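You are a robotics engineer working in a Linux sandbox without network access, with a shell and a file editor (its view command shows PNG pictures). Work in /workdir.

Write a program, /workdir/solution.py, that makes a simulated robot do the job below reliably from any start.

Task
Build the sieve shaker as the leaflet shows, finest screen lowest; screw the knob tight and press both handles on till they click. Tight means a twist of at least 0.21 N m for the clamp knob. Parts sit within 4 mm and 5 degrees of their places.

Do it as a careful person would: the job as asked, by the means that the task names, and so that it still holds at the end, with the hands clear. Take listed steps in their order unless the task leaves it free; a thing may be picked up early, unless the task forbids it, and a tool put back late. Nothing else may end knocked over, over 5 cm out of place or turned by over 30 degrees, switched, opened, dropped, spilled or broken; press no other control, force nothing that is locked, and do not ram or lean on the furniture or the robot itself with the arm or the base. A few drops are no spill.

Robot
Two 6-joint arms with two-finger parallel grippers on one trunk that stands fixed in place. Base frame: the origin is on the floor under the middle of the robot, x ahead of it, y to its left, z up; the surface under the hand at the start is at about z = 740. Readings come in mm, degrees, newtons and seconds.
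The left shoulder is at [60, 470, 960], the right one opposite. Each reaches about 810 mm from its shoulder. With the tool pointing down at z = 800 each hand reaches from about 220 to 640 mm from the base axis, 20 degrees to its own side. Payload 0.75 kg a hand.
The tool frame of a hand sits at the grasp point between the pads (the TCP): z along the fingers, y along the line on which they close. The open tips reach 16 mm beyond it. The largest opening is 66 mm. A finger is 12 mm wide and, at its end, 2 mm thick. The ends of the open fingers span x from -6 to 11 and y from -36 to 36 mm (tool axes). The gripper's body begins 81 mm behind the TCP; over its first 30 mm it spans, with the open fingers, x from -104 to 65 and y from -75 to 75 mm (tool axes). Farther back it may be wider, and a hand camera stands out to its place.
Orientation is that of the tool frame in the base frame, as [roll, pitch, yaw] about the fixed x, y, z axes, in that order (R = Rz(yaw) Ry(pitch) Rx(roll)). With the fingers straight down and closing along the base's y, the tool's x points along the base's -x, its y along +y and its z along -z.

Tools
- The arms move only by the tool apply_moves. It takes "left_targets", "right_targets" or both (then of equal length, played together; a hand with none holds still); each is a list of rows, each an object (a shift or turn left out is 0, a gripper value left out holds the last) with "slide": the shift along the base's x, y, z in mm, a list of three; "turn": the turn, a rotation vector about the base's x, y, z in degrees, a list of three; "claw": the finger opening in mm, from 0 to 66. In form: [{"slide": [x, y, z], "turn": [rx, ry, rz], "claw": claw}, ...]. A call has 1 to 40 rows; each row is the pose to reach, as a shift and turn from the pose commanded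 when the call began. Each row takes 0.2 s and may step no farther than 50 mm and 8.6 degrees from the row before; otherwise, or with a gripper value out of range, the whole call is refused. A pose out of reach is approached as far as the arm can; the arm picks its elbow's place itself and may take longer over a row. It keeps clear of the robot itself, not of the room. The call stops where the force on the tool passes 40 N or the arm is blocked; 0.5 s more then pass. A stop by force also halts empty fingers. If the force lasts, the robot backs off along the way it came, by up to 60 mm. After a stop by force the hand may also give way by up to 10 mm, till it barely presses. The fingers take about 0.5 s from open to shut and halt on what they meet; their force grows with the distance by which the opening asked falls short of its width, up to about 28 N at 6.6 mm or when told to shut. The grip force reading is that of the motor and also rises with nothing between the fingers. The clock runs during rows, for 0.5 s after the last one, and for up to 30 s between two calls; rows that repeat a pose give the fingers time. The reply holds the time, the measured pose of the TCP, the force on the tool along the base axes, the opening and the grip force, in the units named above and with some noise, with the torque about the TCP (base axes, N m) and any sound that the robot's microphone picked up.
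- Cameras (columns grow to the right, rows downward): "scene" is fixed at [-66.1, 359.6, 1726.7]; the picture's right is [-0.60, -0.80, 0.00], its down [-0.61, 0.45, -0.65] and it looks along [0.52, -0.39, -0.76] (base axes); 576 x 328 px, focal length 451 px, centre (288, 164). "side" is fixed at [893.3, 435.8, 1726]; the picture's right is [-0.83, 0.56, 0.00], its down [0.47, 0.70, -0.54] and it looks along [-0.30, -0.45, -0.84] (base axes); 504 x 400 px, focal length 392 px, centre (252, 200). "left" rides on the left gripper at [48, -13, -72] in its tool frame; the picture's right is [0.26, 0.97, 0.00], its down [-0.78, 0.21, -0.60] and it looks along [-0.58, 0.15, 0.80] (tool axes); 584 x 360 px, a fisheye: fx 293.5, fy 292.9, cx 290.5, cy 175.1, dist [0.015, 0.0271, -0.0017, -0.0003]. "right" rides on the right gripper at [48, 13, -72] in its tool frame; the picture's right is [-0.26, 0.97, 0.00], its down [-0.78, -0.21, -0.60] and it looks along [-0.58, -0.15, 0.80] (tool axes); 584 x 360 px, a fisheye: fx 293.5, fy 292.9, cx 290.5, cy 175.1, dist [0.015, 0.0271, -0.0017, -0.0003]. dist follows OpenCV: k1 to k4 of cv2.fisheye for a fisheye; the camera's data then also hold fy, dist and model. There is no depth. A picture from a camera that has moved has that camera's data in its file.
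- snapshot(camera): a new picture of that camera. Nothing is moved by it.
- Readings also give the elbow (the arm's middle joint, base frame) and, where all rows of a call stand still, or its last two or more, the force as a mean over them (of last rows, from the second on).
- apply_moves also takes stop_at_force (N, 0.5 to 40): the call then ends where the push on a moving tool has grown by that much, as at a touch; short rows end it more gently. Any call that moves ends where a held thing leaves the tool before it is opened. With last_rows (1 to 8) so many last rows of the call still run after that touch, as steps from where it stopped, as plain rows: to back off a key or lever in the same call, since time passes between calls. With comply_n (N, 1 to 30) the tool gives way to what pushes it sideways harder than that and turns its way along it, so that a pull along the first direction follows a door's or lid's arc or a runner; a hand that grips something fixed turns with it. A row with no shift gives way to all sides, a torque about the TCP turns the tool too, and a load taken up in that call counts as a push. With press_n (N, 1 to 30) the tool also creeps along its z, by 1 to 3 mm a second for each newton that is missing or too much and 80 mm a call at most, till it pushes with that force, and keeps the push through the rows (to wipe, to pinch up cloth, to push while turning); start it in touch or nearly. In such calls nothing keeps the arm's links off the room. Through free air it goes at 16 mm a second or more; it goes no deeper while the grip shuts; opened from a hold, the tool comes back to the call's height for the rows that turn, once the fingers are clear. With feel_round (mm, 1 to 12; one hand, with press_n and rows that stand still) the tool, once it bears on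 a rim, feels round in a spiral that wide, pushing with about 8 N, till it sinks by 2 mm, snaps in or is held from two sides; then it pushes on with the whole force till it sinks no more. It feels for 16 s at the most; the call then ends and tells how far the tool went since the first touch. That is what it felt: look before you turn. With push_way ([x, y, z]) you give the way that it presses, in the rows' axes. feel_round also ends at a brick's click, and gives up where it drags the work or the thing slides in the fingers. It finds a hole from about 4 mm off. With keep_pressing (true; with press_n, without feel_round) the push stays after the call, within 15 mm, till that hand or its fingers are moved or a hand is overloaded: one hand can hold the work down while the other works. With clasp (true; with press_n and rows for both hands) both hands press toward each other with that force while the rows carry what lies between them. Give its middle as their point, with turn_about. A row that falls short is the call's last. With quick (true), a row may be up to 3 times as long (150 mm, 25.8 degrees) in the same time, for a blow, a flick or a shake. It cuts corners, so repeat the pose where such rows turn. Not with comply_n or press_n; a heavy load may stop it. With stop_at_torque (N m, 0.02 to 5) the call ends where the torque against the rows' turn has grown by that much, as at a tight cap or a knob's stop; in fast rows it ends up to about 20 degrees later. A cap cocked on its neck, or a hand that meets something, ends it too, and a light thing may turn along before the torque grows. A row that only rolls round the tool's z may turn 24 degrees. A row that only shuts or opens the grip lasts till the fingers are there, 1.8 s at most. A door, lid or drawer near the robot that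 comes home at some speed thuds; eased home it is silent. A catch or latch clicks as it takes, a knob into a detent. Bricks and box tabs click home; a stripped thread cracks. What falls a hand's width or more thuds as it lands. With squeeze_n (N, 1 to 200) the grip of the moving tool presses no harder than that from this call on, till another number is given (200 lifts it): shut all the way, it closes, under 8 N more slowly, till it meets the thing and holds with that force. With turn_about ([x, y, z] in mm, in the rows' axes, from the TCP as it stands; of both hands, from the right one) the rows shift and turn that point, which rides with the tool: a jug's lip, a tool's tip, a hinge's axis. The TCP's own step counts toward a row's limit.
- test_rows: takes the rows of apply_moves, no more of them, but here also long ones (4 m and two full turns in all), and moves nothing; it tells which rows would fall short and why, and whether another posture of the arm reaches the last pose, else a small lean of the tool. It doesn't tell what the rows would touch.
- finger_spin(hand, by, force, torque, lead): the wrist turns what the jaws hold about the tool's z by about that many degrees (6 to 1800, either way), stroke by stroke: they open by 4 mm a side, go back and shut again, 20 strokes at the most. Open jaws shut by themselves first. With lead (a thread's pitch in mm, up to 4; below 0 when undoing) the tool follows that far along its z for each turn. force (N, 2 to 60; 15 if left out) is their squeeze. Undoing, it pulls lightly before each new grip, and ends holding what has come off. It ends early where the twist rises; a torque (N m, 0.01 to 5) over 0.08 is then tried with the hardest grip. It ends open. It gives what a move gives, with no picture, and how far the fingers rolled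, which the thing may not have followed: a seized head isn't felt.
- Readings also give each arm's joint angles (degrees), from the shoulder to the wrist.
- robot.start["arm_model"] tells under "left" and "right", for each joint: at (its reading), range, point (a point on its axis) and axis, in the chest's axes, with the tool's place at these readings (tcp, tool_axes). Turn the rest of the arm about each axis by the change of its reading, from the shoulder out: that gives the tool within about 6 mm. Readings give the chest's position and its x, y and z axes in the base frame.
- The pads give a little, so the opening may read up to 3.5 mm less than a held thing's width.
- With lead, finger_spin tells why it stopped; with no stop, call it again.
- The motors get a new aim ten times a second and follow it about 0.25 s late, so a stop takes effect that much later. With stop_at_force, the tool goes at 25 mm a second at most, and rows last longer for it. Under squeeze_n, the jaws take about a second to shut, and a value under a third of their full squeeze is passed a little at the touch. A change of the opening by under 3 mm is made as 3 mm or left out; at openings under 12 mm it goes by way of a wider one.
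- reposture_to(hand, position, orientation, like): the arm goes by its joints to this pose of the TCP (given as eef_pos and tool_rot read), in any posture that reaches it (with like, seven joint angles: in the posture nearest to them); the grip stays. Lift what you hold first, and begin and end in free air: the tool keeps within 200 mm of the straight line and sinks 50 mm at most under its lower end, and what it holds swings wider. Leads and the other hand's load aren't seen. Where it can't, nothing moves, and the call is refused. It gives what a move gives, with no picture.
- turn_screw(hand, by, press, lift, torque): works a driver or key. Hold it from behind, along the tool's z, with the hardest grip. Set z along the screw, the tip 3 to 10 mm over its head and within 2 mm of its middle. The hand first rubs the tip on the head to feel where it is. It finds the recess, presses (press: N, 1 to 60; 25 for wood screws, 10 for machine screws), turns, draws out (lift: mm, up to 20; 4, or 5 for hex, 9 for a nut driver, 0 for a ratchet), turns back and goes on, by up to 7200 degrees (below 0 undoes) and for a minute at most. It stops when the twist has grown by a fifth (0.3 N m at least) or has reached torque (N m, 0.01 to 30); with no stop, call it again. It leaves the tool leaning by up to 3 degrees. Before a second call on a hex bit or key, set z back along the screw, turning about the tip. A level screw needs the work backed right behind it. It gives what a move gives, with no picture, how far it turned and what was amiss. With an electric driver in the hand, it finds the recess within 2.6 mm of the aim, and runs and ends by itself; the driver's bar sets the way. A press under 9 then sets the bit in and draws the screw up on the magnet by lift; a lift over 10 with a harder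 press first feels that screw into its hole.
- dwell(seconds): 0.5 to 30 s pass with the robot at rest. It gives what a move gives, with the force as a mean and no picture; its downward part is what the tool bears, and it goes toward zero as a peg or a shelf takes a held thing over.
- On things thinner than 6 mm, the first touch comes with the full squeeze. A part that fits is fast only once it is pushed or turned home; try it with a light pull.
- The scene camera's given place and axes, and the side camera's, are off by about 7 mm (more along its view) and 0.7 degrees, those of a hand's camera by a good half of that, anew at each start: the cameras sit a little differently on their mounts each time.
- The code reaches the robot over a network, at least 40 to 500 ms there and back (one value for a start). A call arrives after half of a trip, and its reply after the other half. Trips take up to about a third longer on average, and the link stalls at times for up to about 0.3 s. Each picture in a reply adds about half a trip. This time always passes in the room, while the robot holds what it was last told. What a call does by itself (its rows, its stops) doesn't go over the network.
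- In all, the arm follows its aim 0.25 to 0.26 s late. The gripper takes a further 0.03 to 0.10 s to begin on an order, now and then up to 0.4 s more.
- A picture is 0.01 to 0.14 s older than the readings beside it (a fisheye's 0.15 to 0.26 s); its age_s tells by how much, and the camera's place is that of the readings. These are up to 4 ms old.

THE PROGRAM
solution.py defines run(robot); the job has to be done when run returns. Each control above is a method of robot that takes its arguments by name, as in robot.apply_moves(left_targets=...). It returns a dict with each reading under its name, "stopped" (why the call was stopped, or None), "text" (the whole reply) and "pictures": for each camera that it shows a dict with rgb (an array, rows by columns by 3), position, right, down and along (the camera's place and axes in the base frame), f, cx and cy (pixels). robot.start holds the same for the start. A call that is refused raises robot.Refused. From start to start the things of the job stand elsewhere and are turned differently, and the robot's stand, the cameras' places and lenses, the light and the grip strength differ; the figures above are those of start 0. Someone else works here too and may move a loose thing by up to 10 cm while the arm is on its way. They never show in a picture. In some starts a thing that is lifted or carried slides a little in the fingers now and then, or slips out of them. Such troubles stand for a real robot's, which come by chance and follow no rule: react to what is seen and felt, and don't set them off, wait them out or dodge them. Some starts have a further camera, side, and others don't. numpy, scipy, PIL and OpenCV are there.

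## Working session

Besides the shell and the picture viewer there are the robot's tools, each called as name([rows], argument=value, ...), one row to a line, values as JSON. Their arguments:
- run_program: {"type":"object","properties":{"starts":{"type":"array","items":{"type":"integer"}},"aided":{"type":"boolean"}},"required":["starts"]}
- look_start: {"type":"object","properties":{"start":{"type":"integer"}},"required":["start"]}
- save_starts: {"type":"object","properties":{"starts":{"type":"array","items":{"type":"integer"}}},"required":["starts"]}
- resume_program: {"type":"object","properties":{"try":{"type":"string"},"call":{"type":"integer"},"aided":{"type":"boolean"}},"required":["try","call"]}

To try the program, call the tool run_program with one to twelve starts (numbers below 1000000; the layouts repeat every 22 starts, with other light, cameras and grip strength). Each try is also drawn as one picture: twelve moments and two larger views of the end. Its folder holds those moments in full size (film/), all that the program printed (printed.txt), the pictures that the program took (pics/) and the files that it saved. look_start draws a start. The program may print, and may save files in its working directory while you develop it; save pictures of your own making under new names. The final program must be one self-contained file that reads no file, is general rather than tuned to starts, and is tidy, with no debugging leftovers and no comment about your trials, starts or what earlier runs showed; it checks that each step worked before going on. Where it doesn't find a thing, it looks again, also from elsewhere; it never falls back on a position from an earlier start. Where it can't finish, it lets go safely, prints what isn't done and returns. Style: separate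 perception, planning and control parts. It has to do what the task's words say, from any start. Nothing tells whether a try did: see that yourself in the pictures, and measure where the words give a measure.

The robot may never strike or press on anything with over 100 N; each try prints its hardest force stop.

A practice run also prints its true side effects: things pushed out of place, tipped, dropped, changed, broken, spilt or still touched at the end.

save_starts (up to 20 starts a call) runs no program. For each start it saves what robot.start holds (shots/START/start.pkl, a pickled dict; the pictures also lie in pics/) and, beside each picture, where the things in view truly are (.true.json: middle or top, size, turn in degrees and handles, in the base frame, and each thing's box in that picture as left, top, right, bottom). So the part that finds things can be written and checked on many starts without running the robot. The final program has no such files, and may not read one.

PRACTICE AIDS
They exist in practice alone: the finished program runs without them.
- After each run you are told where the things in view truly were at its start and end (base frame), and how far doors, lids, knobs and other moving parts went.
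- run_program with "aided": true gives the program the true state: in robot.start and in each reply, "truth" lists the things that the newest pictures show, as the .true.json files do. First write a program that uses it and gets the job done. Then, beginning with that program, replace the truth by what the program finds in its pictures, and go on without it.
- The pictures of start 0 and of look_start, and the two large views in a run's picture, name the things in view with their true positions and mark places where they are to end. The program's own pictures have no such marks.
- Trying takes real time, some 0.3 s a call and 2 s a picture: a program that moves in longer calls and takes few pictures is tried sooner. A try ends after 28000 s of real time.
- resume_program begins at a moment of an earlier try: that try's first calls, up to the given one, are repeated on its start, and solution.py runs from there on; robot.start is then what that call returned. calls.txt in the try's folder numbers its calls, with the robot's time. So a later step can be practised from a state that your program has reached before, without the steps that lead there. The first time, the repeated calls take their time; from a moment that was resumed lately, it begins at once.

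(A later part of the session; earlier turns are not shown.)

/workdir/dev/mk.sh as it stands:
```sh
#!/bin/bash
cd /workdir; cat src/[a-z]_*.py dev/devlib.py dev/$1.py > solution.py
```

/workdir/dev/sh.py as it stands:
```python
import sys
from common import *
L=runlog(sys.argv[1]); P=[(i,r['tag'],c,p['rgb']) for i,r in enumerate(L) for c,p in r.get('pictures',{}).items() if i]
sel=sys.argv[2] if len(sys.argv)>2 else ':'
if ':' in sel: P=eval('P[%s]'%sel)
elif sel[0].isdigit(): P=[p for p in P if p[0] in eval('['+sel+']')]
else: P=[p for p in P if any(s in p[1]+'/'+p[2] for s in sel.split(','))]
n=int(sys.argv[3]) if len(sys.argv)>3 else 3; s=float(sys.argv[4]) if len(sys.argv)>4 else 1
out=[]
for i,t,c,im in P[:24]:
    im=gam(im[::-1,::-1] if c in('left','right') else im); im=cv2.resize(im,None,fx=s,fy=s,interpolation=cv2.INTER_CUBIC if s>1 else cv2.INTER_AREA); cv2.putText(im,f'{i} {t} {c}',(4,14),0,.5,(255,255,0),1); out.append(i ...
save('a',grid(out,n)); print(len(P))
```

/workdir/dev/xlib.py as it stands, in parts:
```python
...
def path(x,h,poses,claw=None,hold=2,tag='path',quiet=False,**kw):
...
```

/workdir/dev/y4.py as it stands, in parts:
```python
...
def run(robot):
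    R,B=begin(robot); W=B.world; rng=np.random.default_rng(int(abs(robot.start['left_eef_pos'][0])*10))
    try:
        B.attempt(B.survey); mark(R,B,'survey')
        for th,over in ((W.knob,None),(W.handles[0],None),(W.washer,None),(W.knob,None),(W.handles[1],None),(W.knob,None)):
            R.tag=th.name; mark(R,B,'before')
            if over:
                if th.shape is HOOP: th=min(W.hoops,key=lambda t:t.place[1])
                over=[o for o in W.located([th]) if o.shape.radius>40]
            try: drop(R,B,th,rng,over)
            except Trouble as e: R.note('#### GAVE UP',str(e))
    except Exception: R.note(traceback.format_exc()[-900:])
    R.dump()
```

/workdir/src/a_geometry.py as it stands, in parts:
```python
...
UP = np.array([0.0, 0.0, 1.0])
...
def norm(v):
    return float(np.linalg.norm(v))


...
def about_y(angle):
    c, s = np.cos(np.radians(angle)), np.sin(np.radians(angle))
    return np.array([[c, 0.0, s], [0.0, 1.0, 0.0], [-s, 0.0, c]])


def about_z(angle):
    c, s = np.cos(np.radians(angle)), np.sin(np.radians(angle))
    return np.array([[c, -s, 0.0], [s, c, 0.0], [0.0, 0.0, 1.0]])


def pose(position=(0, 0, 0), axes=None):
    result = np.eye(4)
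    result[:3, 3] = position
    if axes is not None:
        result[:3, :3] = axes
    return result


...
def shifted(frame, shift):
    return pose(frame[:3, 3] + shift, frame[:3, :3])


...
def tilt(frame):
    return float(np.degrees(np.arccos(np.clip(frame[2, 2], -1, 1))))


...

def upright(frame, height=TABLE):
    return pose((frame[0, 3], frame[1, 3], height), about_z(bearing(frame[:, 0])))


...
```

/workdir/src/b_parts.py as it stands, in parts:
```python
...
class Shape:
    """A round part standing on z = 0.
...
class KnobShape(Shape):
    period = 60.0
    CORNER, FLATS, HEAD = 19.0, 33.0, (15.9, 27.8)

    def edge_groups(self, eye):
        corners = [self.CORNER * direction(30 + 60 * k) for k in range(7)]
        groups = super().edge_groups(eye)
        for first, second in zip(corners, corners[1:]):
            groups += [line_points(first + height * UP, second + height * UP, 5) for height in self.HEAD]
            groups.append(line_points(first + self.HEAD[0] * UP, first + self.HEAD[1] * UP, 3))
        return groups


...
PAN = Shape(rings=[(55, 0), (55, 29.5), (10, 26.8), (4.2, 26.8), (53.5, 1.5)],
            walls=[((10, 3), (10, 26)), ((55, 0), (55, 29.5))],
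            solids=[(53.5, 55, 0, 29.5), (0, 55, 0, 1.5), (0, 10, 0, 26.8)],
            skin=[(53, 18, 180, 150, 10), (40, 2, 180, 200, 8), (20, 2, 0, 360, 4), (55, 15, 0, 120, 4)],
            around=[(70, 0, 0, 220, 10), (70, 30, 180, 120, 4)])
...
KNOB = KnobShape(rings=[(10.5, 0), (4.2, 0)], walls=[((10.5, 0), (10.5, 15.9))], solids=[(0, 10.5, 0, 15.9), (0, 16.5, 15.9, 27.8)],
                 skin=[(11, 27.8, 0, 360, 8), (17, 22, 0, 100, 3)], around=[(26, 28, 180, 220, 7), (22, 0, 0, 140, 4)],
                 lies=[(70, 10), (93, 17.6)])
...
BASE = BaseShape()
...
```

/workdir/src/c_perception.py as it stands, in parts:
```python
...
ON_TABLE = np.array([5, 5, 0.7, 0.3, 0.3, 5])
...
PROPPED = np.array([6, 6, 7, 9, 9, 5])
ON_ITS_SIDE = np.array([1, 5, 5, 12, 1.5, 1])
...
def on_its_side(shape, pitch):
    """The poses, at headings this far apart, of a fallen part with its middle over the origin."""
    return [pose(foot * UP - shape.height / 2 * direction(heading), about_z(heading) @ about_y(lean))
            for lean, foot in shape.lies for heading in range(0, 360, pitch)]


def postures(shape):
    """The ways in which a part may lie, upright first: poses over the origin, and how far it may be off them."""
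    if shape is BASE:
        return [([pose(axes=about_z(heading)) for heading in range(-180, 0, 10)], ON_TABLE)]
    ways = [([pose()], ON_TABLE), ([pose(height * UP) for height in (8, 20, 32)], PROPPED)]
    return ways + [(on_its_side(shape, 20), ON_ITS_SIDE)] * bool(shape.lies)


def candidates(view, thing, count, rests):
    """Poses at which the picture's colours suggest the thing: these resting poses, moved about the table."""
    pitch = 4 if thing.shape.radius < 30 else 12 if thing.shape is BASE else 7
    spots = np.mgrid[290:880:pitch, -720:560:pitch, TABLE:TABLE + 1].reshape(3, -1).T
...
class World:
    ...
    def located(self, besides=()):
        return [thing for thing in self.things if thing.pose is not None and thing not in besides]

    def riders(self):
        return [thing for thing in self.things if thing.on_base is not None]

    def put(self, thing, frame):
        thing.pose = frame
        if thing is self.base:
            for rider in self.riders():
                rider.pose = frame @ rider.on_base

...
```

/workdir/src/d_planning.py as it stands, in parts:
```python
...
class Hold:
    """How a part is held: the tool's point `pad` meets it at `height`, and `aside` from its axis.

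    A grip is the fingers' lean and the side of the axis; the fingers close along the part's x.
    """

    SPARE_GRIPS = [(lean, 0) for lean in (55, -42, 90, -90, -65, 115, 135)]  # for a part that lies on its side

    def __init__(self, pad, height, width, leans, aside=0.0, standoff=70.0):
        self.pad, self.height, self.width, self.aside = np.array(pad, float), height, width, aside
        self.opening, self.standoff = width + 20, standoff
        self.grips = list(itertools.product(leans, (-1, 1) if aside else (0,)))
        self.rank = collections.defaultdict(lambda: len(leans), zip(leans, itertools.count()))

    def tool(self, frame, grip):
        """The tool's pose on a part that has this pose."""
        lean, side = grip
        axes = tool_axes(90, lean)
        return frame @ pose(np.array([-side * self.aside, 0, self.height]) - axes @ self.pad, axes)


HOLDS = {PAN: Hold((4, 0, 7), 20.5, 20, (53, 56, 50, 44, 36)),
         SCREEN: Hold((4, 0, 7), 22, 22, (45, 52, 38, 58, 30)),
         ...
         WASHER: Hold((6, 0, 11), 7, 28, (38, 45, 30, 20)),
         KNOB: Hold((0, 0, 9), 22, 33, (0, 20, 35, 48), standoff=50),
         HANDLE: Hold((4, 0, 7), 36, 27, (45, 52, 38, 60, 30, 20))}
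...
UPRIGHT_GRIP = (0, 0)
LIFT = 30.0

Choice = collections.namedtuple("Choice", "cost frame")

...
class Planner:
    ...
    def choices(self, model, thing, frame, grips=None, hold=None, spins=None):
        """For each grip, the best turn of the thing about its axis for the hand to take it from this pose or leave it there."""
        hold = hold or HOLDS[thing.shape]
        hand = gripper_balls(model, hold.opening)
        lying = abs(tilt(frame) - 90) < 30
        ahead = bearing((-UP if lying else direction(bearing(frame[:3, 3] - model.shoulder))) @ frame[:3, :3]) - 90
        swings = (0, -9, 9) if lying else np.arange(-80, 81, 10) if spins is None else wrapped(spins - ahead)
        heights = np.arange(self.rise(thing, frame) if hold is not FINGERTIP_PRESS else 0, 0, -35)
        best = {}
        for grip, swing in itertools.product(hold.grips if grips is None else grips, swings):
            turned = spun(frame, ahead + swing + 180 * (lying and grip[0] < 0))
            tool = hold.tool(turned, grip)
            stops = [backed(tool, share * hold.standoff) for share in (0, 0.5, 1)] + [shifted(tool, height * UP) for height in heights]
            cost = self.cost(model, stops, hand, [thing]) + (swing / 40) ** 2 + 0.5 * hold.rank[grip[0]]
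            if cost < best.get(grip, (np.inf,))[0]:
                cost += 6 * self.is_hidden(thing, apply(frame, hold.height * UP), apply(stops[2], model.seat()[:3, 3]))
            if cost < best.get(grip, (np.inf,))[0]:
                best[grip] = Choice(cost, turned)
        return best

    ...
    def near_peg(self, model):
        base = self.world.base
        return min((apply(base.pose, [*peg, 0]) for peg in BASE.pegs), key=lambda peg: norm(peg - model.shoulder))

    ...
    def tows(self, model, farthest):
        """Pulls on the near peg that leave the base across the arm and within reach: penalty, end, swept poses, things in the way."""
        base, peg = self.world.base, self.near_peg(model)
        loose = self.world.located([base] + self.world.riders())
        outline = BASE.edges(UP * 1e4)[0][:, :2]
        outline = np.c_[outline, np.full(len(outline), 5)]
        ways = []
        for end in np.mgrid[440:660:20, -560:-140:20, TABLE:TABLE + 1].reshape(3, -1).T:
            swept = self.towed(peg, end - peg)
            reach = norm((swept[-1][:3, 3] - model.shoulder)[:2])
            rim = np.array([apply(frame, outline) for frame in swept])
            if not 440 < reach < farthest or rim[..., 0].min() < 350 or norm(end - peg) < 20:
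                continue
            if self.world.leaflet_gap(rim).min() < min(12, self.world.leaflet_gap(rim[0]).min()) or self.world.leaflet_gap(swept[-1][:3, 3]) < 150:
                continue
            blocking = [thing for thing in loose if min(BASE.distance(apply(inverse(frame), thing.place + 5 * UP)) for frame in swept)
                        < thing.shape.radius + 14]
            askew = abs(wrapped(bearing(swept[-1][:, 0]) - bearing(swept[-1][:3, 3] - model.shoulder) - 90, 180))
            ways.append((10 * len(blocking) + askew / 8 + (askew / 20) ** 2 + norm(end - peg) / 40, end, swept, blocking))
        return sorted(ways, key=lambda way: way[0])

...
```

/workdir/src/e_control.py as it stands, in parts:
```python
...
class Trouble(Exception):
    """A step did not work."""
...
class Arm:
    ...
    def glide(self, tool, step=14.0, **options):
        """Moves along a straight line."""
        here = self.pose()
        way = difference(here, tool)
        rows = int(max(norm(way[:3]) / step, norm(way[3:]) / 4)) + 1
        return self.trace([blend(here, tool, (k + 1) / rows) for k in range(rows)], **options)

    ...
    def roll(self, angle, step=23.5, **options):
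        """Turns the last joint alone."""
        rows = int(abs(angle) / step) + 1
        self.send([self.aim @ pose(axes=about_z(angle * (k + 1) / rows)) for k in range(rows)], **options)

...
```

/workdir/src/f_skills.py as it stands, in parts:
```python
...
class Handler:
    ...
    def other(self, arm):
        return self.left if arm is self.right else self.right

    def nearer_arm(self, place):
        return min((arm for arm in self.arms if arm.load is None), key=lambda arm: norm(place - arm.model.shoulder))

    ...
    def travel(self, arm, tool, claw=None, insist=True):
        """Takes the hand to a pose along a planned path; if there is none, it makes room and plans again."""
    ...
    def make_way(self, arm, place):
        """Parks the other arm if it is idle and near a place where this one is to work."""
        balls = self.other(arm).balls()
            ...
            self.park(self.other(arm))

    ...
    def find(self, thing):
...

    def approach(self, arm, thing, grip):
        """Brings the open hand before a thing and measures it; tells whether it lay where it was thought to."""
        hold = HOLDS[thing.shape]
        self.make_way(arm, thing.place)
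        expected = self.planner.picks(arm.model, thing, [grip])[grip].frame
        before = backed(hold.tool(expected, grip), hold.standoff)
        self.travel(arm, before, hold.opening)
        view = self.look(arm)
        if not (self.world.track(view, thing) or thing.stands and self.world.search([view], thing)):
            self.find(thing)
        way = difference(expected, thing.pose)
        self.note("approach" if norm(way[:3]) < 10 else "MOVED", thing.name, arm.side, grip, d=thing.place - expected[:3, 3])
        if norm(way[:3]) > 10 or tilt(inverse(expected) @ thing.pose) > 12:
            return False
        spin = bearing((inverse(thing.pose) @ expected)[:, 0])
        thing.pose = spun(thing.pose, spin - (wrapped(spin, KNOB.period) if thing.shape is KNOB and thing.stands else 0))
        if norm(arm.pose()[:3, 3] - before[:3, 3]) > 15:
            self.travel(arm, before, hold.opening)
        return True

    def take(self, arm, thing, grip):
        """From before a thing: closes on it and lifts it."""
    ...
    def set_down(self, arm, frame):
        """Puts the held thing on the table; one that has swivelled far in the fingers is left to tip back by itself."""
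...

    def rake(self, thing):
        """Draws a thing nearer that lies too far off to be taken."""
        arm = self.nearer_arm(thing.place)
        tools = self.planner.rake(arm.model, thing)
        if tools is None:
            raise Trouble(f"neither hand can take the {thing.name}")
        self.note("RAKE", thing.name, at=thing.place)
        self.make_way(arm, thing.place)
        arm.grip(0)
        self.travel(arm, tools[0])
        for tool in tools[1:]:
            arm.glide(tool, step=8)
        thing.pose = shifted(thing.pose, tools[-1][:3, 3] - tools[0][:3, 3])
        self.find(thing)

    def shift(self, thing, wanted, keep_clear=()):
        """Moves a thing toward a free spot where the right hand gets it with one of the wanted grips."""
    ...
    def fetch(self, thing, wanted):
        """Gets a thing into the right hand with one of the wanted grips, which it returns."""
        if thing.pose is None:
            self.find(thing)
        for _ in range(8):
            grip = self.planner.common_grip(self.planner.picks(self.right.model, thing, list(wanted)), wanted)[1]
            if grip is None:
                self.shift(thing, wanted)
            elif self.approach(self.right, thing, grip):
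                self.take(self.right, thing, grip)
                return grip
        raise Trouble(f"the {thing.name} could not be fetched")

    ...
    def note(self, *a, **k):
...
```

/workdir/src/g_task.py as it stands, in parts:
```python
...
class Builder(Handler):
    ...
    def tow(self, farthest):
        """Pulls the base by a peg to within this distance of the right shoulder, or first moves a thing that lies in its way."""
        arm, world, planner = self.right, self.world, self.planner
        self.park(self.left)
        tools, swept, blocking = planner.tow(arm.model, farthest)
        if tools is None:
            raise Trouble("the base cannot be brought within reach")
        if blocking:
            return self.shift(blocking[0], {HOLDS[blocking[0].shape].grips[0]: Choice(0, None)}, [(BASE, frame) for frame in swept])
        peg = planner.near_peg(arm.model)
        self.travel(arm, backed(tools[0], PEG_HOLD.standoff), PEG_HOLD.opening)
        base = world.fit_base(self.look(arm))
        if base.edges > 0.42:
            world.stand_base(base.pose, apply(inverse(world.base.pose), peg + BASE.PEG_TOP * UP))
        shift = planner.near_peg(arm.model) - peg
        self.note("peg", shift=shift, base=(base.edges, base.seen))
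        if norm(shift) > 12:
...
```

run_program(starts=[2,4,6,8], aided=true)

```text
start 2: the program ran to its end; ended at 423 s after 175 calls; force stops 0; side effects: none; picture: runs/026_start2/film.png
truly, at the start (base frame, mm): shaker base middle [589.0, -117.0, 837.0], turned -81.0 degrees; catch pan middle [440.0, 96.0, 755.0], turned -89.0 degrees; fine screen middle [618.0, -517.0, 755.0], turned -95.0 degrees; wooden hoop middle [650.0, 304.0, 755.0], turned -121.0 degrees; medium screen middle [414.0, 263.0, 755.0], turned -93.0 degrees; wooden hoop middle [445.0, -472.0, 755.0], turned -87.0 degrees; coarse screen middle [468.0, -332.0, 755.0], turned -86.0 degrees; wooden hoop middle [590.0, 116.0, 755.0], turned -87.0 degrees; shaker cover middle [648.0, -343.0, 754.0], turned -85.0 degrees; thick washer middle [469.0, -28.0, 745.0], turned -114.0 degrees; clamp knob middle [457.0, -139.0, 754.0], turned -98.0 degrees; wooden handle middle [393.0, -110.0, 776.0], turned -110.0 degrees; wooden handle middle [403.0, -191.0, 776.0], turned -109.0 degrees
truly, at the end (base frame, mm): shaker base middle [589.0, -117.0, 837.0], turned -81.0 degrees; catch pan middle [440.0, 96.0, 755.0], turned -89.0 degrees; fine screen middle [618.0, -517.0, 755.0], turned -95.0 degrees; wooden hoop middle [650.0, 304.0, 755.0], turned -121.0 degrees; medium screen middle [414.0, 263.0, 755.0], turned -93.0 degrees; wooden hoop middle [445.0, -472.0, 755.0], turned -87.0 degrees; coarse screen middle [514.0, -351.0, 755.0], turned -86.0 degrees; wooden hoop middle [590.0, 116.0, 755.0], turned -87.0 degrees; shaker cover middle [648.0, -343.0, 754.0], turned -85.0 degrees; thick washer middle [497.0, -98.0, 745.0], turned -145.0 degrees; clamp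 knob middle [520.0, -197.0, 761.0], turned -59.0 degrees; wooden handle middle [455.0, -223.0, 776.0], turned -40.0 degrees; wooden handle middle [444.0, -191.0, 754.0], turned -79.0 degrees; shaker leaflet middle [836.0, -67.0, 873.0], turned -89.0 degrees

start 4: the program ran to its end; ended at 654 s after 274 calls; force stops 0; side effects: none; picture: runs/026_start4/film.png
truly, at the start (base frame, mm): shaker base middle [580.0, -77.0, 837.0], turned -81.0 degrees; catch pan middle [498.0, 136.0, 755.0], turned -98.0 degrees; fine screen middle [744.0, -512.0, 755.0], turned -96.0 degrees; wooden hoop middle [636.0, 297.0, 755.0], turned -90.0 degrees; medium screen middle [424.0, 310.0, 755.0], turned -60.0 degrees; wooden hoop middle [431.0, -490.0, 755.0], turned -101.0 degrees; coarse screen middle [406.0, -324.0, 755.0], turned -87.0 degrees; wooden hoop middle [646.0, 161.0, 755.0], turned -98.0 degrees; shaker cover middle [638.0, -312.0, 754.0], turned -87.0 degrees; thick washer middle [458.0, -85.0, 745.0], turned -79.0 degrees; clamp knob middle [463.0, -147.0, 754.0], turned -93.0 degrees; wooden handle middle [457.0, -14.0, 776.0], turned -56.0 degrees; wooden handle middle [539.0, -296.0, 776.0], turned -56.0 degrees
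truly, at the end (base frame, mm): shaker base middle [580.0, -77.0, 837.0], turned -81.0 degrees; catch pan middle [498.0, 136.0, 755.0], turned -98.0 degrees; fine screen middle [744.0, -512.0, 755.0], turned -96.0 degrees; wooden hoop middle [636.0, 297.0, 755.0], turned -90.0 degrees; medium screen middle [424.0, 310.0, 755.0], turned -60.0 degrees; wooden hoop middle [431.0, -490.0, 755.0], turned -101.0 degrees; coarse screen middle [406.0, -324.0, 755.0], turned -87.0 degrees; wooden hoop middle [646.0, 161.0, 755.0], turned -98.0 degrees; shaker cover middle [638.0, -312.0, 754.0], turned -87.0 degrees; thick washer middle [393.0, -199.0, 745.0], turned -92.0 degrees; clamp knob middle [316.0, -80.0, 754.0], turned -90.0 degrees; wooden handle middle [526.0, -274.0, 776.0], turned -60.0 degrees; wooden handle middle [467.0, -217.0, 776.0], turned -17.0 degrees

start 6: the program ran to its end; ended at 1047 s after 356 calls; force stops 0; side effects: none; picture: runs/026_start6/film.png
truly, at the start (base frame, mm): shaker base middle [579.0, -96.0, 837.0], turned -86.0 degrees; catch pan middle [389.0, 128.0, 755.0], turned -85.0 degrees; fine screen middle [636.0, -478.0, 755.0], turned -88.0 degrees; wooden hoop middle [684.0, 315.0, 755.0], turned -79.0 degrees; medium screen middle [477.0, 308.0, 755.0], turned -81.0 degrees; wooden hoop middle [426.0, -487.0, 755.0], turned -121.0 degrees; coarse screen middle [470.0, -320.0, 755.0], turned -72.0 degrees; wooden hoop middle [639.0, 139.0, 755.0], turned -105.0 degrees; shaker cover middle [647.0, -321.0, 754.0], turned -84.0 degrees; thick washer middle [445.0, -70.0, 745.0], turned -57.0 degrees; clamp knob middle [461.0, -167.0, 754.0], turned -86.0 degrees; wooden handle middle [521.0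, 102.0, 776.0], turned -97.0 degrees; wooden handle middle [388.0, -103.0, 776.0], turned -104.0 degrees
truly, at the end (base frame, mm): shaker base middle [579.0, -96.0, 837.0], turned -86.0 degrees; catch pan middle [389.0, 128.0, 755.0], turned -85.0 degrees; fine screen middle [636.0, -478.0, 755.0], turned -88.0 degrees; wooden hoop middle [684.0, 315.0, 755.0], turned -79.0 degrees; medium screen middle [477.0, 308.0, 755.0], turned -81.0 degrees; wooden hoop middle [426.0, -487.0, 755.0], turned -121.0 degrees; coarse screen middle [470.0, -320.0, 755.0], turned -72.0 degrees; wooden hoop middle [639.0, 139.0, 755.0], turned -105.0 degrees; shaker cover middle [647.0, -321.0, 754.0], turned -84.0 degrees; thick washer middle [402.0, -228.0, 745.0], turned 49.0 degrees; clamp knob middle [358.0, -175.0, 754.0], turned 85.0 degrees; wooden handle middle [461.0, -201.0, 776.0], turned -109.0 degrees; wooden handle middle [433.0, -139.0, 776.0], turned -52.0 degrees

start 8: the program ran to its end; ended at 751 s after 329 calls; force stops 0; side effects: none; picture: runs/026_start8/film.png
truly, at the start (base frame, mm): shaker base middle [607.0, -112.0, 837.0], turned -86.0 degrees; catch pan middle [412.0, 136.0, 755.0], turned -63.0 degrees; fine screen middle [669.0, -512.0, 755.0], turned -78.0 degrees; wooden hoop middle [709.0, 283.0, 755.0], turned -118.0 degrees; medium screen middle [437.0, 312.0, 755.0], turned -95.0 degrees; wooden hoop middle [487.0, -500.0, 755.0], turned -84.0 degrees; coarse screen middle [385.0, -322.0, 755.0], turned -112.0 degrees; wooden hoop middle [609.0, 115.0, 755.0], turned -57.0 degrees; shaker cover middle [641.0, -333.0, 754.0], turned -100.0 degrees; thick washer middle [494.0, -178.0, 745.0], turned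 -73.0 degrees; clamp knob middle [412.0, -131.0, 754.0], turned -63.0 degrees; wooden handle middle [418.0, 30.0, 776.0], turned -89.0 degrees; wooden handle middle [390.0, -190.0, 776.0], turned -119.0 degrees
truly, at the end (base frame, mm): shaker base middle [607.0, -112.0, 837.0], turned -86.0 degrees; catch pan middle [412.0, 136.0, 755.0], turned -63.0 degrees; fine screen middle [669.0, -512.0, 755.0], turned -78.0 degrees; wooden hoop middle [709.0, 283.0, 755.0], turned -118.0 degrees; medium screen middle [437.0, 312.0, 755.0], turned -95.0 degrees; wooden hoop middle [487.0, -500.0, 755.0], turned -84.0 degrees; coarse screen middle [382.0, -323.0, 755.0], turned -113.0 degrees; wooden hoop middle [609.0, 115.0, 755.0], turned -57.0 degrees; shaker cover middle [641.0, -333.0, 754.0], turned -100.0 degrees; thick washer middle [464.0, -152.0, 745.0], turned -103.0 degrees; clamp knob middle [447.0, -226.0, 754.0], turned -19.0 degrees; wooden handle middle [509.0, -272.0, 776.0], turned 48.0 degrees; wooden handle middle [389.0, -181.0, 776.0], turned -58.0 degrees; shaker leaflet middle [850.0, -30.0, 873.0], turned -95.0 degrees
```

```bash
cd /workdir; for s in 2 4 6 8; do echo "== $s"; grep -E "TROUBLE|MOVED|NO PATH|RAKE|found|#|Error|line|no drop" runs/026_start$s/notes.txt | sed 's/; the commanded pose.*//' | cut -c1-170; done
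```

```text
== 2
38 #### dropped knob at=(480.0 -210.0 765.9)
47 found knob at=(518.4 -207.1 751.8) tilt=22.79
47 #### knob est [ 513. -205.  765.] tilt 23 head 158 | true [520.0, -196.0, 761.0] tilt 130 yaw -61.0
61 found knob at=(520.3 -198.9 740.0) tilt=0.00
61 TROUBLE the fingers missed the knob
63 #### knob est [ 520. -199.  754.] tilt 0 head 0 | true [520.0, -197.0, 761.0] tilt 131 yaw -59.0
63 TROUBLE neither hand can take the knob
65 #### knob est [ 520. -199.  754.] tilt 0 head 0 | true [520.0, -197.0, 761.0] tilt 131 yaw -59.0
65 TROUBLE neither hand can take the knob
67 #### knob est [ 520. -199.  754.] tilt 0 head 0 | true [520.0, -197.0, 761.0] tilt 131 yaw -59.0
67 TROUBLE neither hand can take the knob
69 #### knob est [ 520. -199.  754.] tilt 0 head 0 | true [520.0, -197.0, 761.0] tilt 131 yaw -59.0
69 TROUBLE neither hand can take the knob
69 #### GAVE UP neither hand can take the knob
78 #### dropped handle at=(420.0 -90.0 763.4)
87 found handle at=(429.7 -89.8 755.0) tilt=92.23
87 #### handle est [465. -98. 754.] tilt 92 head -13 | true [469.0, -96.0, 754.0] tilt 87 yaw -108.0
106 #### fetched (52, 0)
115 #### put est [ 452. -225.  776.] tilt 0 head 0 | true [455.0, -222.0, 776.0] tilt 0 yaw -40.0
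125 #### dropped washer at=(390.0 -255.0 764.4)
134 found washer at=(378.8 -251.1 740.0) tilt=0.00
134 #### washer est [ 379. -251.  745.] tilt 0 head 0 | true [382.0, -250.0, 745.0] tilt 0 yaw -145.0
140 #### fetched (38, 0)
149 #### put est [ 466. -149.  746.] tilt 0 head 0 | true [469.0, -150.0, 745.0] tilt 0 yaw 110.0
149 #### GAVE UP neither hand can take the knob
158 #### dropped handle at=(390.0 -180.0 763.4)
167 found handle at=(402.4 -194.8 754.6) tilt=91.84
167 #### handle est [ 438. -192.  753.] tilt 92 head 4 | true [444.0, -191.0, 754.0] tilt 87 yaw -79.0
167 TROUBLE neither hand can take the handle
169 #### handle est [ 438. -192.  753.] tilt 92 head 4 | true [444.0, -191.0, 754.0] tilt 87 yaw -79.0
169 TROUBLE neither hand can take the handle
171 #### handle est [ 438. -192.  753.] tilt 92 head 4 | true [444.0, -191.0, 754.0] tilt 87 yaw -79.0
171 TROUBLE neither hand can take the handle
173 #### handle est [ 438. -192.  753.] tilt 92 head 4 | true [444.0, -191.0, 754.0] tilt 87 yaw -79.0
173 TROUBLE neither hand can take the handle
175 #### handle est [ 438. -192.  753.] tilt 92 head 4 | true [444.0, -191.0, 754.0] tilt 87 yaw -79.0
175 TROUBLE neither hand can take the handle
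175 #### GAVE UP neither hand can take the handle
175 #### GAVE UP neither hand can take the knob
== 4
37 #### dropped knob at=(390.0 -45.0 765.9)
46 found knob at=(313.3 -83.1 740.0) tilt=0.00
46 #### knob est [313. -83. 754.] tilt 0 head 0 | true [315.0, -82.0, 754.0] tilt 180 yaw -90.0
59 found knob at=(311.7 -83.4 740.0) tilt=0.00
59 TROUBLE the fingers missed the knob
61 #### knob est [312. -83. 754.] tilt 0 head 0 | true [316.0, -82.0, 754.0] tilt 180 yaw -90.0
74 found knob at=(311.6 -82.9 740.0) tilt=0.00
74 TROUBLE the fingers missed the knob
76 #### knob est [312. -83. 754.] tilt 0 head 0 | true [316.0, -82.0, 754.0] tilt 180 yaw -90.0
90 found knob at=(312.6 -83.6 740.0) tilt=0.00
90 TROUBLE the fingers missed the knob
92 #### knob est [313. -84. 754.] tilt 0 head 0 | true [317.0, -82.0, 754.0] tilt 180 yaw -90.0
106 found knob at=(312.3 -83.4 740.0) tilt=0.00
106 TROUBLE the fingers missed the knob
108 #### knob est [312. -83. 754.] tilt 0 head 0 | true [317.0, -82.0, 754.0] tilt 180 yaw -90.0
121 found knob at=(312.6 -82.5 740.0) tilt=0.00
121 TROUBLE the fingers missed the knob
121 #### GAVE UP the fingers missed the knob
130 #### dropped handle at=(480.0 -225.0 763.4)
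139 found handle at=(487.4 -231.4 754.3) tilt=91.62
139 #### handle est [ 522. -243.  753.] tilt 92 head -18 | true [522.0, -247.0, 754.0] tilt 87 yaw -103.0
159 #### fetched (45, 0)
167 #### put est [ 467. -210.  776.] tilt 0 head 0 | true [467.0, -216.0, 776.0] tilt 0 yaw -17.0
177 #### dropped washer at=(465.0 -120.0 764.4)
186 found washer at=(448.7 -135.0 740.0) tilt=0.00
186 #### washer est [ 449. -135.  745.] tilt 0 head 0 | true [449.0, -139.0, 745.0] tilt 0 yaw -88.0
192 #### fetched (45, 0)
200 #### put est [ 392. -194.  745.] tilt 0 head 0 | true [393.0, -199.0, 745.0] tilt 0 yaw -92.0
214 found knob at=(312.0 -83.0 740.0) tilt=0.00
214 #### GAVE UP the fingers missed the knob
224 #### dropped handle at=(465.0 -105.0 763.4)
233 found handle at=(427.2 -150.9 754.1) tilt=91.29
233 #### handle est [ 457. -171.  753.] tilt 91 head -35 | true [460.0, -178.0, 754.0] tilt 88 yaw -127.0
252 #### fetched (45, 0)
260 #### put est [ 527. -269.  776.] tilt 0 head 0 | true [527.0, -273.0, 777.0] tilt 3 yaw -60.0
274 found knob at=(311.5 -82.1 740.0) tilt=0.00
274 #### GAVE UP the fingers missed the knob
== 6
38 #### dropped knob at=(465.0 -135.0 765.9)
47 found knob at=(456.2 -179.8 750.5) tilt=69.74
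47 #### knob est [ 455. -193.  755.] tilt 70 head -96 | true [449.0, -200.0, 754.0] tilt 180 yaw 86.0
56 found knob at=(462.6 -201.5 750.0) tilt=70.14
56 MOVED knob right (35, 0) d=(6.4 -21.7 -0.54)
64 found knob at=(448.2 -197.4 740.0) tilt=0.00
64 MOVED knob right (48, 0) d=(-14.4 4.2 -10.0)
78 found knob at=(454.6 -178.7 749.3) tilt=69.82
78 TROUBLE the fingers missed the knob
80 #### knob est [ 453. -192.  754.] tilt 70 head -97 | true [447.0, -198.0, 754.0] tilt 180 yaw 85.0
89 found knob at=(447.2 -195.2 740.0) tilt=0.00
89 MOVED knob right (35, 0) d=(-7.4 -16.5 -9.3)
103 found knob at=(444.8 -195.5 740.0) tilt=0.00
103 TROUBLE the fingers missed the knob
105 #### knob est [ 445. -196.  754.] tilt 0 head 0 | true [446.0, -197.0, 754.0] tilt 180 yaw 84.0
118 found knob at=(452.4 -175.4 757.5) tilt=92.79
118 TROUBLE the fingers missed the knob
120 #### knob est [ 452. -189.  757.] tilt 93 head -92 | true [446.0, -195.0, 754.0] tilt 180 yaw 86.0
129 found knob at=(445.4 -192.4 740.0) tilt=0.00
129 MOVED knob right (55, 0) d=(-6.9 -17.0 -17.5)
142 found knob at=(454.1 -176.6 750.1) tilt=70.04
142 TROUBLE the fingers missed the knob
144 #### knob est [ 452. -189.  755.] tilt 70 head -98 | true [446.0, -196.0, 754.0] tilt 180 yaw 86.0
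153 found knob at=(359.1 -173.1 740.0) tilt=0.00
153 MOVED knob right (35, 0) d=(-95.1 3.5 -10.1)
166 found knob at=(360.5 -179.0 740.0) tilt=0.00
166 TROUBLE the fingers missed the knob
166 #### GAVE UP the fingers missed the knob
191 #### dropped handle at=(450.0 -135.0 763.4)
214 found handle at=(455.6 -130.3 752.4) tilt=87.93
214 #### handle est [ 490. -121.  754.] tilt 88 head 15 | true [489.0, -133.0, 764.0] tilt 70 yaw -81.0
235 #### fetched (45, 0)
244 #### put est [ 467. -195.  777.] tilt 0 head 0 | true [462.0, -201.0, 776.0] tilt 1 yaw -109.0
254 #### dropped washer at=(465.0 -120.0 764.4)
263 found washer at=(469.9 -135.8 740.0) tilt=0.00
263 #### washer est [ 470. -136.  745.] tilt 0 head 0 | true [467.0, -142.0, 745.0] tilt 0 yaw -67.0
268 #### fetched (20, 0)
276 #### put est [ 408. -223.  745.] tilt 0 head 0 | true [402.0, -228.0, 745.0] tilt 0 yaw 49.0
289 found knob at=(362.0 -160.2 749.7) tilt=69.97
289 #### GAVE UP the fingers missed the knob
298 #### dropped handle at=(450.0 -75.0 763.4)
307 found handle at=(469.3 -91.4 754.5) tilt=91.60
307 #### handle est [484. -59. 753.] tilt 92 head 66 | true [484.0, -64.0, 754.0] tilt 87 yaw -26.0
325 #### fetched (45, 0)
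334 #### put est [ 438. -133.  777.] tilt 0 head 0 | true [434.0, -139.0, 777.0] tilt 2 yaw -52.0
343 found knob at=(358.6 -176.8 740.0) tilt=0.00
343 MOVED knob right (35, 0) d=(-3.5 -16.6 -9.7)
356 found knob at=(360.9 -157.4 757.7) tilt=92.49
356 #### GAVE UP the fingers missed the knob
== 8
38 #### dropped knob at=(480.0 -60.0 765.9)
47 found knob at=(479.1 -57.9 740.0) tilt=0.00
47 #### knob est [479. -58. 754.] tilt 0 head 0 | true [476.0, -59.0, 754.0] tilt 0 yaw -53.0
52 #### fetched (0, 0)
60 #### put est [ 453. -225.  753.] tilt 0 head 0 | true [448.0, -226.0, 754.0] tilt 0 yaw -78.0
70 #### dropped handle at=(510.0 -270.0 763.4)
79 found handle at=(494.0 -278.6 752.3) tilt=87.96
79 #### handle est [ 477. -310.  754.] tilt 88 head -118 | true [473.0, -312.0, 754.0] tilt 88 yaw -29.0
99 #### fetched (52, 0)
107 #### put est [ 511. -270.  776.] tilt 0 head 0 | true [510.0, -272.0, 776.0] tilt 1 yaw 48.0
117 #### dropped washer at=(480.0 -105.0 764.4)
126 found washer at=(490.2 -106.4 740.0) tilt=0.00
126 #### washer est [ 490. -106.  745.] tilt 0 head 0 | true [486.0, -106.0, 745.0] tilt 0 yaw -71.0
131 #### fetched (20, 0)
145 found washer at=(468.1 -152.5 740.0) tilt=0.00
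145 #### put est [ 468. -152.  745.] tilt 0 head 0 | true [464.0, -152.0, 745.0] tilt 0 yaw -103.0
147 MOVED knob right (0, 0) d=(-17.5 75.2 0.00)
157 #### dropped knob at=(480.0 -75.0 765.9)
166 found knob at=(472.8 -78.5 750.8) tilt=70.29
166 #### knob est [460. -78. 755.] tilt 70 head 179 | true [457.0, -81.0, 755.0] tilt 70 yaw -104.0
186 #### fetched (0, 0)
194 #### put est [ 452. -225.  753.] tilt 0 head 0 | true [448.0, -226.0, 754.0] tilt 0 yaw 42.0
203 #### dropped handle at=(390.0 -165.0 763.4)
212 found handle at=(387.4 -158.9 754.6) tilt=91.83
212 #### handle est [ 421. -170.  753.] tilt 92 head -19 | true [420.0, -173.0, 754.0] tilt 87 yaw -109.0
231 #### fetched (52, 0)
232 # stopped in row 4 (right hand): the held thing left the tool
232 TROUBLE the right arm was stopped: stopped in row 4 (right hand): the held thing left the tool
242 found handle at=(503.4 -328.2 752.2) tilt=87.39
244 #### handle est [ 501. -364.  754.] tilt 87 head -94 | true [496.0, -363.0, 754.0] tilt 87 yaw 177.0
250 #### fetched (45, 0)
258 #### put est [ 390. -179.  776.] tilt 0 head 0 | true [390.0, -181.0, 776.0] tilt 1 yaw -58.0
267 #### dropped knob at=(465.0 -75.0 765.9)
276 found knob at=(498.1 -32.4 749.2) tilt=70.06
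276 #### knob est [493. -45. 754.] tilt 70 head -112 | true [483.0, -55.0, 757.0] tilt 93 yaw -117.0
285 found knob at=(481.0 -67.9 757.5) tilt=93.33
285 MOVED knob right (35, 0) d=(-17.1 -35.5 8.3)
321 #### fetched (0, 0)
329 #### put est [ 451. -225.  753.] tilt 0 head 0 | true [447.0, -226.0, 754.0] tilt 0 yaw -19.0
```

```bash
cd /workdir; cat dev/t24.py; python dev/sh.py 026_start6 "43,45,47,52,69,86" 3
```

```text
from S import *
run,call,name,n=sys.argv[1],int(sys.argv[2]),sys.argv[3],int(sys.argv[4]); M,W=world_at(run,call); P=Planner(W); m=M['right']; rng=np.random.default_rng(1)
th={'handle':W.handles[0],'knob':W.knob,'inv':W.knob,'washer':W.washer}[name]
so={'handle':Socket(20,0,BASE.pegs[0],39),'washer':Socket(175)}.get(name,Socket(185))
wanted=P.mounts(m,th,so); print(list(wanted)); res=[]
for k in range(n):
    while True:
        p=np.array([rng.uniform(370,600),rng.uniform(-450,100),TABLE])
        if min(o.shape.distance(apply(inverse(o.pose),p+5*UP)) for o in W.located([th]))>45: break
    h=rng.integers(36); th.pose=pose(p)@(pose(th.shape.height*UP,about_y(180)) if name=='inv' else on_its_side(th.shape,10)[h]); out=[]; t=time.process_time(); r='LOOP'
    for _ in range(5):
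        g=P.common_grip(P.picks(m,th,list(wanted)),wanted)[1]
        if g: r='OK%d'%g[0]; break
        c,g,f,a=min([(*P.shift(M[a],th,m,wanted),a) for a in M],key=lambda w:w[0])
        if g is None: r='NONE'; break
        th.pose=upright(f) if is_standing(f) else f; out.append('%s%d:%s'%(a[0],g[0],'up' if is_standing(f) else 'side'))
    print('%.0f %.0f h%d'%(*p[:2],h*10),*out,r,'%.0fs'%(time.process_time()-t))
4
```

View /workdir/v/a.png

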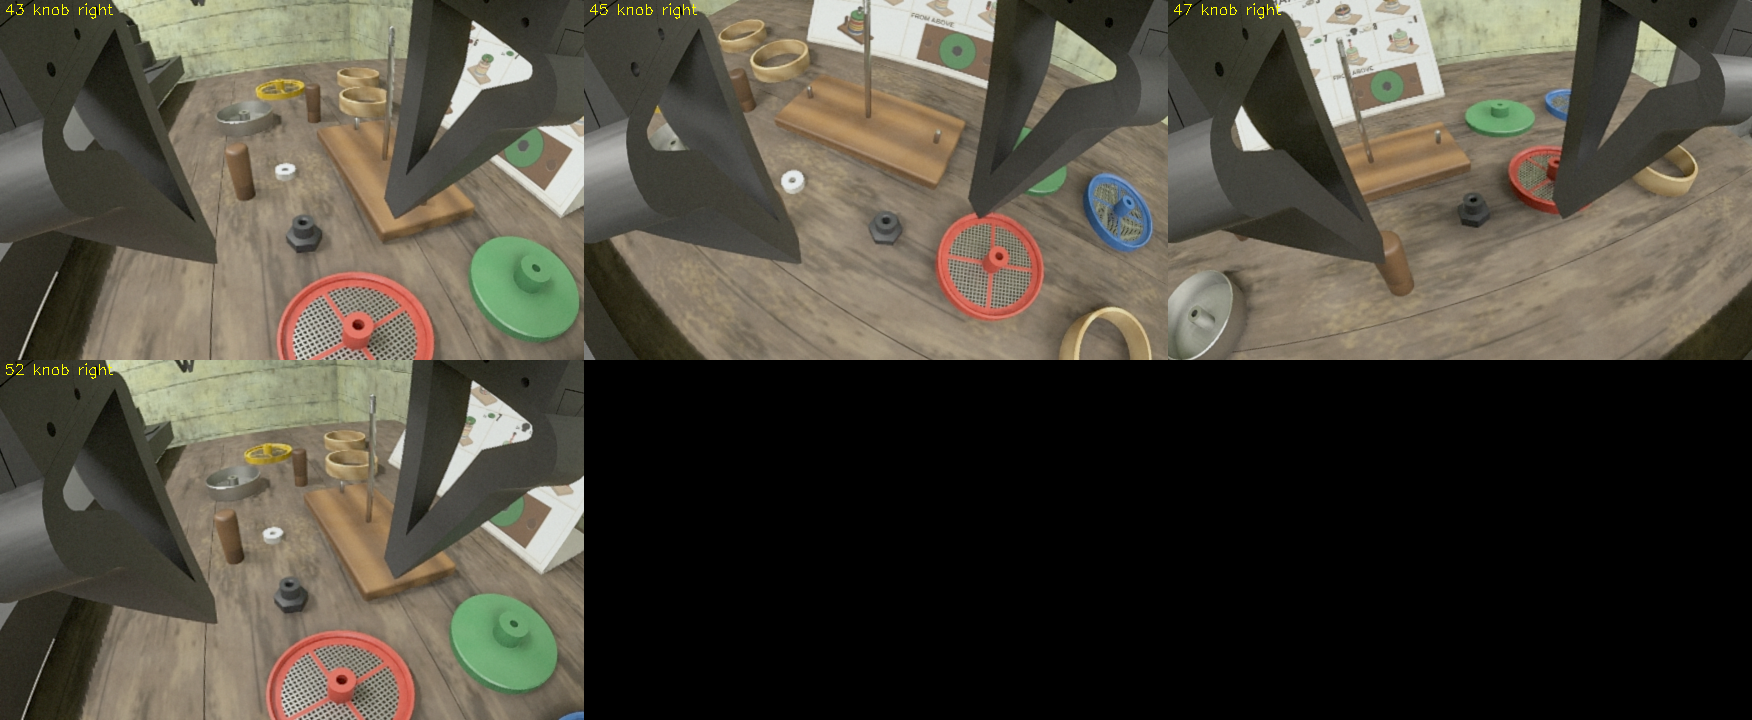

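```bash
cd /workdir; python - <<'E'
import sys
sys.path.insert(0,'/tmp'); from ed import *
fn('c_perception.py','postures','''def postures(shape):
    """The ways in which a part may lie, upright first: poses over the origin, and how far it may be off them."""
    if shape is BASE:
        return [([pose(axes=about_z(heading)) for heading in range(-180, 0, 10)], ON_TABLE)]
    ways = [([pose()], ON_TABLE), ([pose(height * UP) for height in (8, 20, 32)], PROPPED)]
    if shape.lies:
        ways.append((on_its_side(shape, 20), ON_ITS_SIDE))
    if shape is KNOB:
        ways.append(([pose(KNOB.TOP * UP, about_y(180))], ON_TABLE))
    return ways
''',0)
sub('b_parts.py','CORNER, FLATS, HEAD = 19.0, 33.0, (15.9, 27.8)','CORNER, HEAD, TOP = 19.0, (15.9, 27.8), 28.5')
sub('a_geometry.py','''def upright(frame''','''def is_lying(frame):
    """Whether a part with this pose lies on its side."""
    return abs(tilt(frame) - 90) < 30


def upright(frame''')
P='d_planning.py'
sub(P,'(55, -42, 90, -90, -65, 115, 135)]  # for a part that lies on its side','(55, -42, 90, -90, -65, 115, 135, -135, -148)]  # for a part that has fallen over')
sub(P,'''HOLDS = {PAN''','''class KnobHold(Hold):
    """Held upright, the knob lies on the axis of the wrist's roll."""

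    def tool(self, frame, grip):
        return super().tool(frame, grip) @ pose((self.pad[0] if grip == UPRIGHT_GRIP else 0, 0, 0))


HOLDS = {PAN''')
sub(P,'KNOB: Hold((0, 0, 9), 22, 33,','KNOB: KnobHold((4, 0, 11), 20, 33,')
sub(P,'lying = abs(tilt(frame) - 90) < 30','lying = is_lying(frame)')
sub(P,'''LIFT = 30.0
''','''LIFT = 30.0
HAND_ROOM = Shape(rings=[], walls=[], solids=[(0, 110, 0, 20)], skin=[], around=[])
''')
P='f_skills.py'
sub(P,'if thing.shape is KNOB and thing.stands else 0))','if thing is self.world.knob and not is_lying(thing.pose) else 0))')
fn(P,'rake','''    def rake(self, thing):
        """Draws a thing nearer that lies too far off to be taken; tells whether there is a way to."""
        arm = self.nearer_arm(thing.place)
        tools = self.planner.rake(arm.model, thing)
        if tools is None:
            return False
        self.note("RAKE", thing.name, at=thing.place)
        self.make_way(arm, thing.place)
        arm.grip(0)
        self.travel(arm, tools[0])
        for tool in tools[1:]:
            arm.glide(tool, step=8)
        thing.pose = shifted(thing.pose, tools[-1][:3, 3] - tools[0][:3, 3])
        self.find(thing)
        return True
''')
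fn(P,'shift','''    def shift(self, thing, wanted, keep_clear):
        """Moves a thing toward a free spot where the right hand gets it with a wanted grip; tells whether there is a way to."""
        wanted = wanted or {grip: Choice(0, None) for grip in HOLDS[thing.shape].grips[:1]}
        ways = [(*self.planner.shift(arm.model, thing, self.right.model, wanted, keep_clear), arm) for arm in self.arms]
        _, grip, frame, arm = min(ways, key=lambda way: way[0])
        if grip is not None and self.approach(arm, thing, grip):
            self.make_way(arm, frame[:3, 3])
            self.take(arm, thing, grip)
            self.set_down(arm, frame)
        return grip is not None

    def rearrange(self, thing, wanted=None, keep_clear=()):
        """Shifts a thing; where no hand gets at it, draws it nearer or moves a neighbour away."""
        if self.shift(thing, wanted, keep_clear) or self.rake(thing):
            return
        self.note("HEMMED", thing.name)
        neighbours = sorted(self.world.loose([thing]), key=lambda other: norm(other.place - thing.place) - other.shape.radius)
        if not any(self.shift(other, None, [(HAND_ROOM, upright(thing.pose)), *keep_clear]) for other in neighbours[:3]):
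            raise Trouble(f"neither hand can take the {thing.name}")
''')
sub(P,'self.shift(thing, wanted)\n','self.rearrange(thing, wanted)\n')
sub(P,'for _ in range(8):\n            grip','for _ in range(10):\n            grip')
sub('g_task.py','return self.shift(blocking[0], {HOLDS[blocking[0].shape].grips[0]: Choice(0, None)}, [(BASE, frame) for frame in swept])','return self.rearrange(blocking[0], keep_clear=[(BASE, frame) for frame in swept])')
sub('c_perception.py','''    def put(self, thing, frame):''','''    def loose(self, besides=()):
        return self.located([self.base, *self.riders(), *besides])

    def put(self, thing, frame):''')
sub('d_planning.py','''        base, peg = self.world.base, self.near_peg(model)
        loose = self.world.located([base] + self.world.riders())
''','''        peg, loose = self.near_peg(model), self.world.loose()
''')
E
grep -n "FLATS" src/*; grep -n "state" runs/025_start20/notes.txt | tail -8; cd dev; (python t24.py 025_start20 $(grep "state washer" ../runs/025_start20/notes.txt | cut -d' ' -f1) inv 10 > /tmp/o1 &  python t24.py 025_start20 $(grep "state washer" ../runs/025_start20/notes.txt | cut -d' ' -f1) knob 10 > /tmp/o2; wait); cat /tmp/o1 /tmp/o2
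```

```text
72:258 == state washer t=574
178:424 == state knob t=809
180:426 == state a look at the pegs t=813
187:442 == state handle 1 t=849
192:450 == state pressing handle 1 home t=864
199:466 == state handle 2 t=904
204:474 == state pressing handle 2 home t=920
209:476 == state last look t=923
[]
403 72 h80 r135:side r90:side r-65:side r-65:side r-65:side LOOP 23s
464 -148 h110 r135:side r90:side r-65:side r-65:side r-65:side LOOP 22s
376 -36 h300 r135:side r90:side r-65:side r-65:side r-65:side LOOP 23s
401 -228 h190 r135:side r90:side r-65:side r-65:side r-65:side LOOP 22s
417 -306 h0 r135:side r90:side r-65:side r-65:side r-65:side LOOP 22s
596 79 h270 NONE 1s
434 -362 h110 r135:side r90:side r-65:side r-65:side r-65:side LOOP 22s
489 -386 h340 r135:side r90:side r-65:side r-65:side r-65:side LOOP 21s
513 -23 h130 NONE 2s
581 -428 h220 r135:side r90:side r-65:side r-65:side r-65:side LOOP 19s
[]
403 72 h80 l35:side l35:side l35:side l35:side l35:side LOOP 45s
464 -148 h110 r-65:side r-65:side r-65:side r-65:side r-65:side LOOP 28s
376 -36 h300 r-65:side r-65:side r-65:side r-65:side r-65:side LOOP 30s
401 -228 h190 r-65:side r-65:side r-65:side r-65:side r-65:side LOOP 29s
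417 -306 h0 r48:side r-65:side r-65:side r-65:side r-65:side LOOP 26s
596 79 h270 l115:side r48:side r-65:side r-65:side r-65:side LOOP 21s
434 -362 h110 r-65:side r-65:side r-65:side r-65:side r-65:side LOOP 26s
489 -386 h340 r48:side r-65:side r-65:side r-65:side r-65:side LOOP 23s
513 -23 h130 NONE 0s
581 -428 h220 r-65:side r-65:side r-65:side r-65:side r-65:side LOOP 26s
```

```bash
cd /workdir/dev; sed -i 's/^wanted=P.mounts(m,th,so);/wanted=P.mounts(m,th,so) or {UPRIGHT_GRIP:Choice(0,None)};/' t24.py; (python t24.py 025_start20 258 inv 12 > /tmp/o1 &  python t24.py 025_start20 258 knob 12 > /tmp/o2; wait); cat /tmp/o1 /tmp/o2
```

```text
[(0, 0)]
403 72 h80 r135:side r48:up OK0 3s
464 -148 h110 r135:side r48:up OK0 2s
376 -36 h300 r135:side r48:up OK0 3s
401 -228 h190 r135:side r48:up OK0 2s
417 -306 h0 r135:side r48:up OK0 2s
596 79 h270 NONE 1s
434 -362 h110 r135:side r48:up OK0 2s
489 -386 h340 r135:side r48:up OK0 2s
513 -23 h130 NONE 2s
581 -428 h220 r135:side r48:up OK0 2s
384 -97 h270 r135:side r48:up OK0 3s
506 -307 h300 r135:side r48:up OK0 2s
[(0, 0)]
403 72 h80 l35:up OK0 4s
464 -148 h110 r48:up OK0 1s
376 -36 h300 r48:up OK0 2s
401 -228 h190 r55:up OK0 1s
417 -306 h0 r35:up OK0 1s
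596 79 h270 l115:side r48:up OK0 3s
434 -362 h110 r35:up OK0 1s
489 -386 h340 r48:up OK0 1s
513 -23 h130 NONE 0s
581 -428 h220 r35:up OK0 1s
384 -97 h270 r35:up OK0 2s
506 -307 h300 r35:up OK0 1s
```

```bash
cd /workdir; sed -i 's/((W.knob,None),(W.handles\[0\],None),(W.washer,None),(W.knob,None),(W.handles\[1\],None),(W.knob,None))/((W.knob,None),(W.handles[0],None),(W.knob,None),(W.handles[1],None),(W.knob,None))/' dev/y4.py; dev/mk.sh y4; python -c "import ast;ast.parse(open('solution.py').read())"
```

```text
(no output)
```

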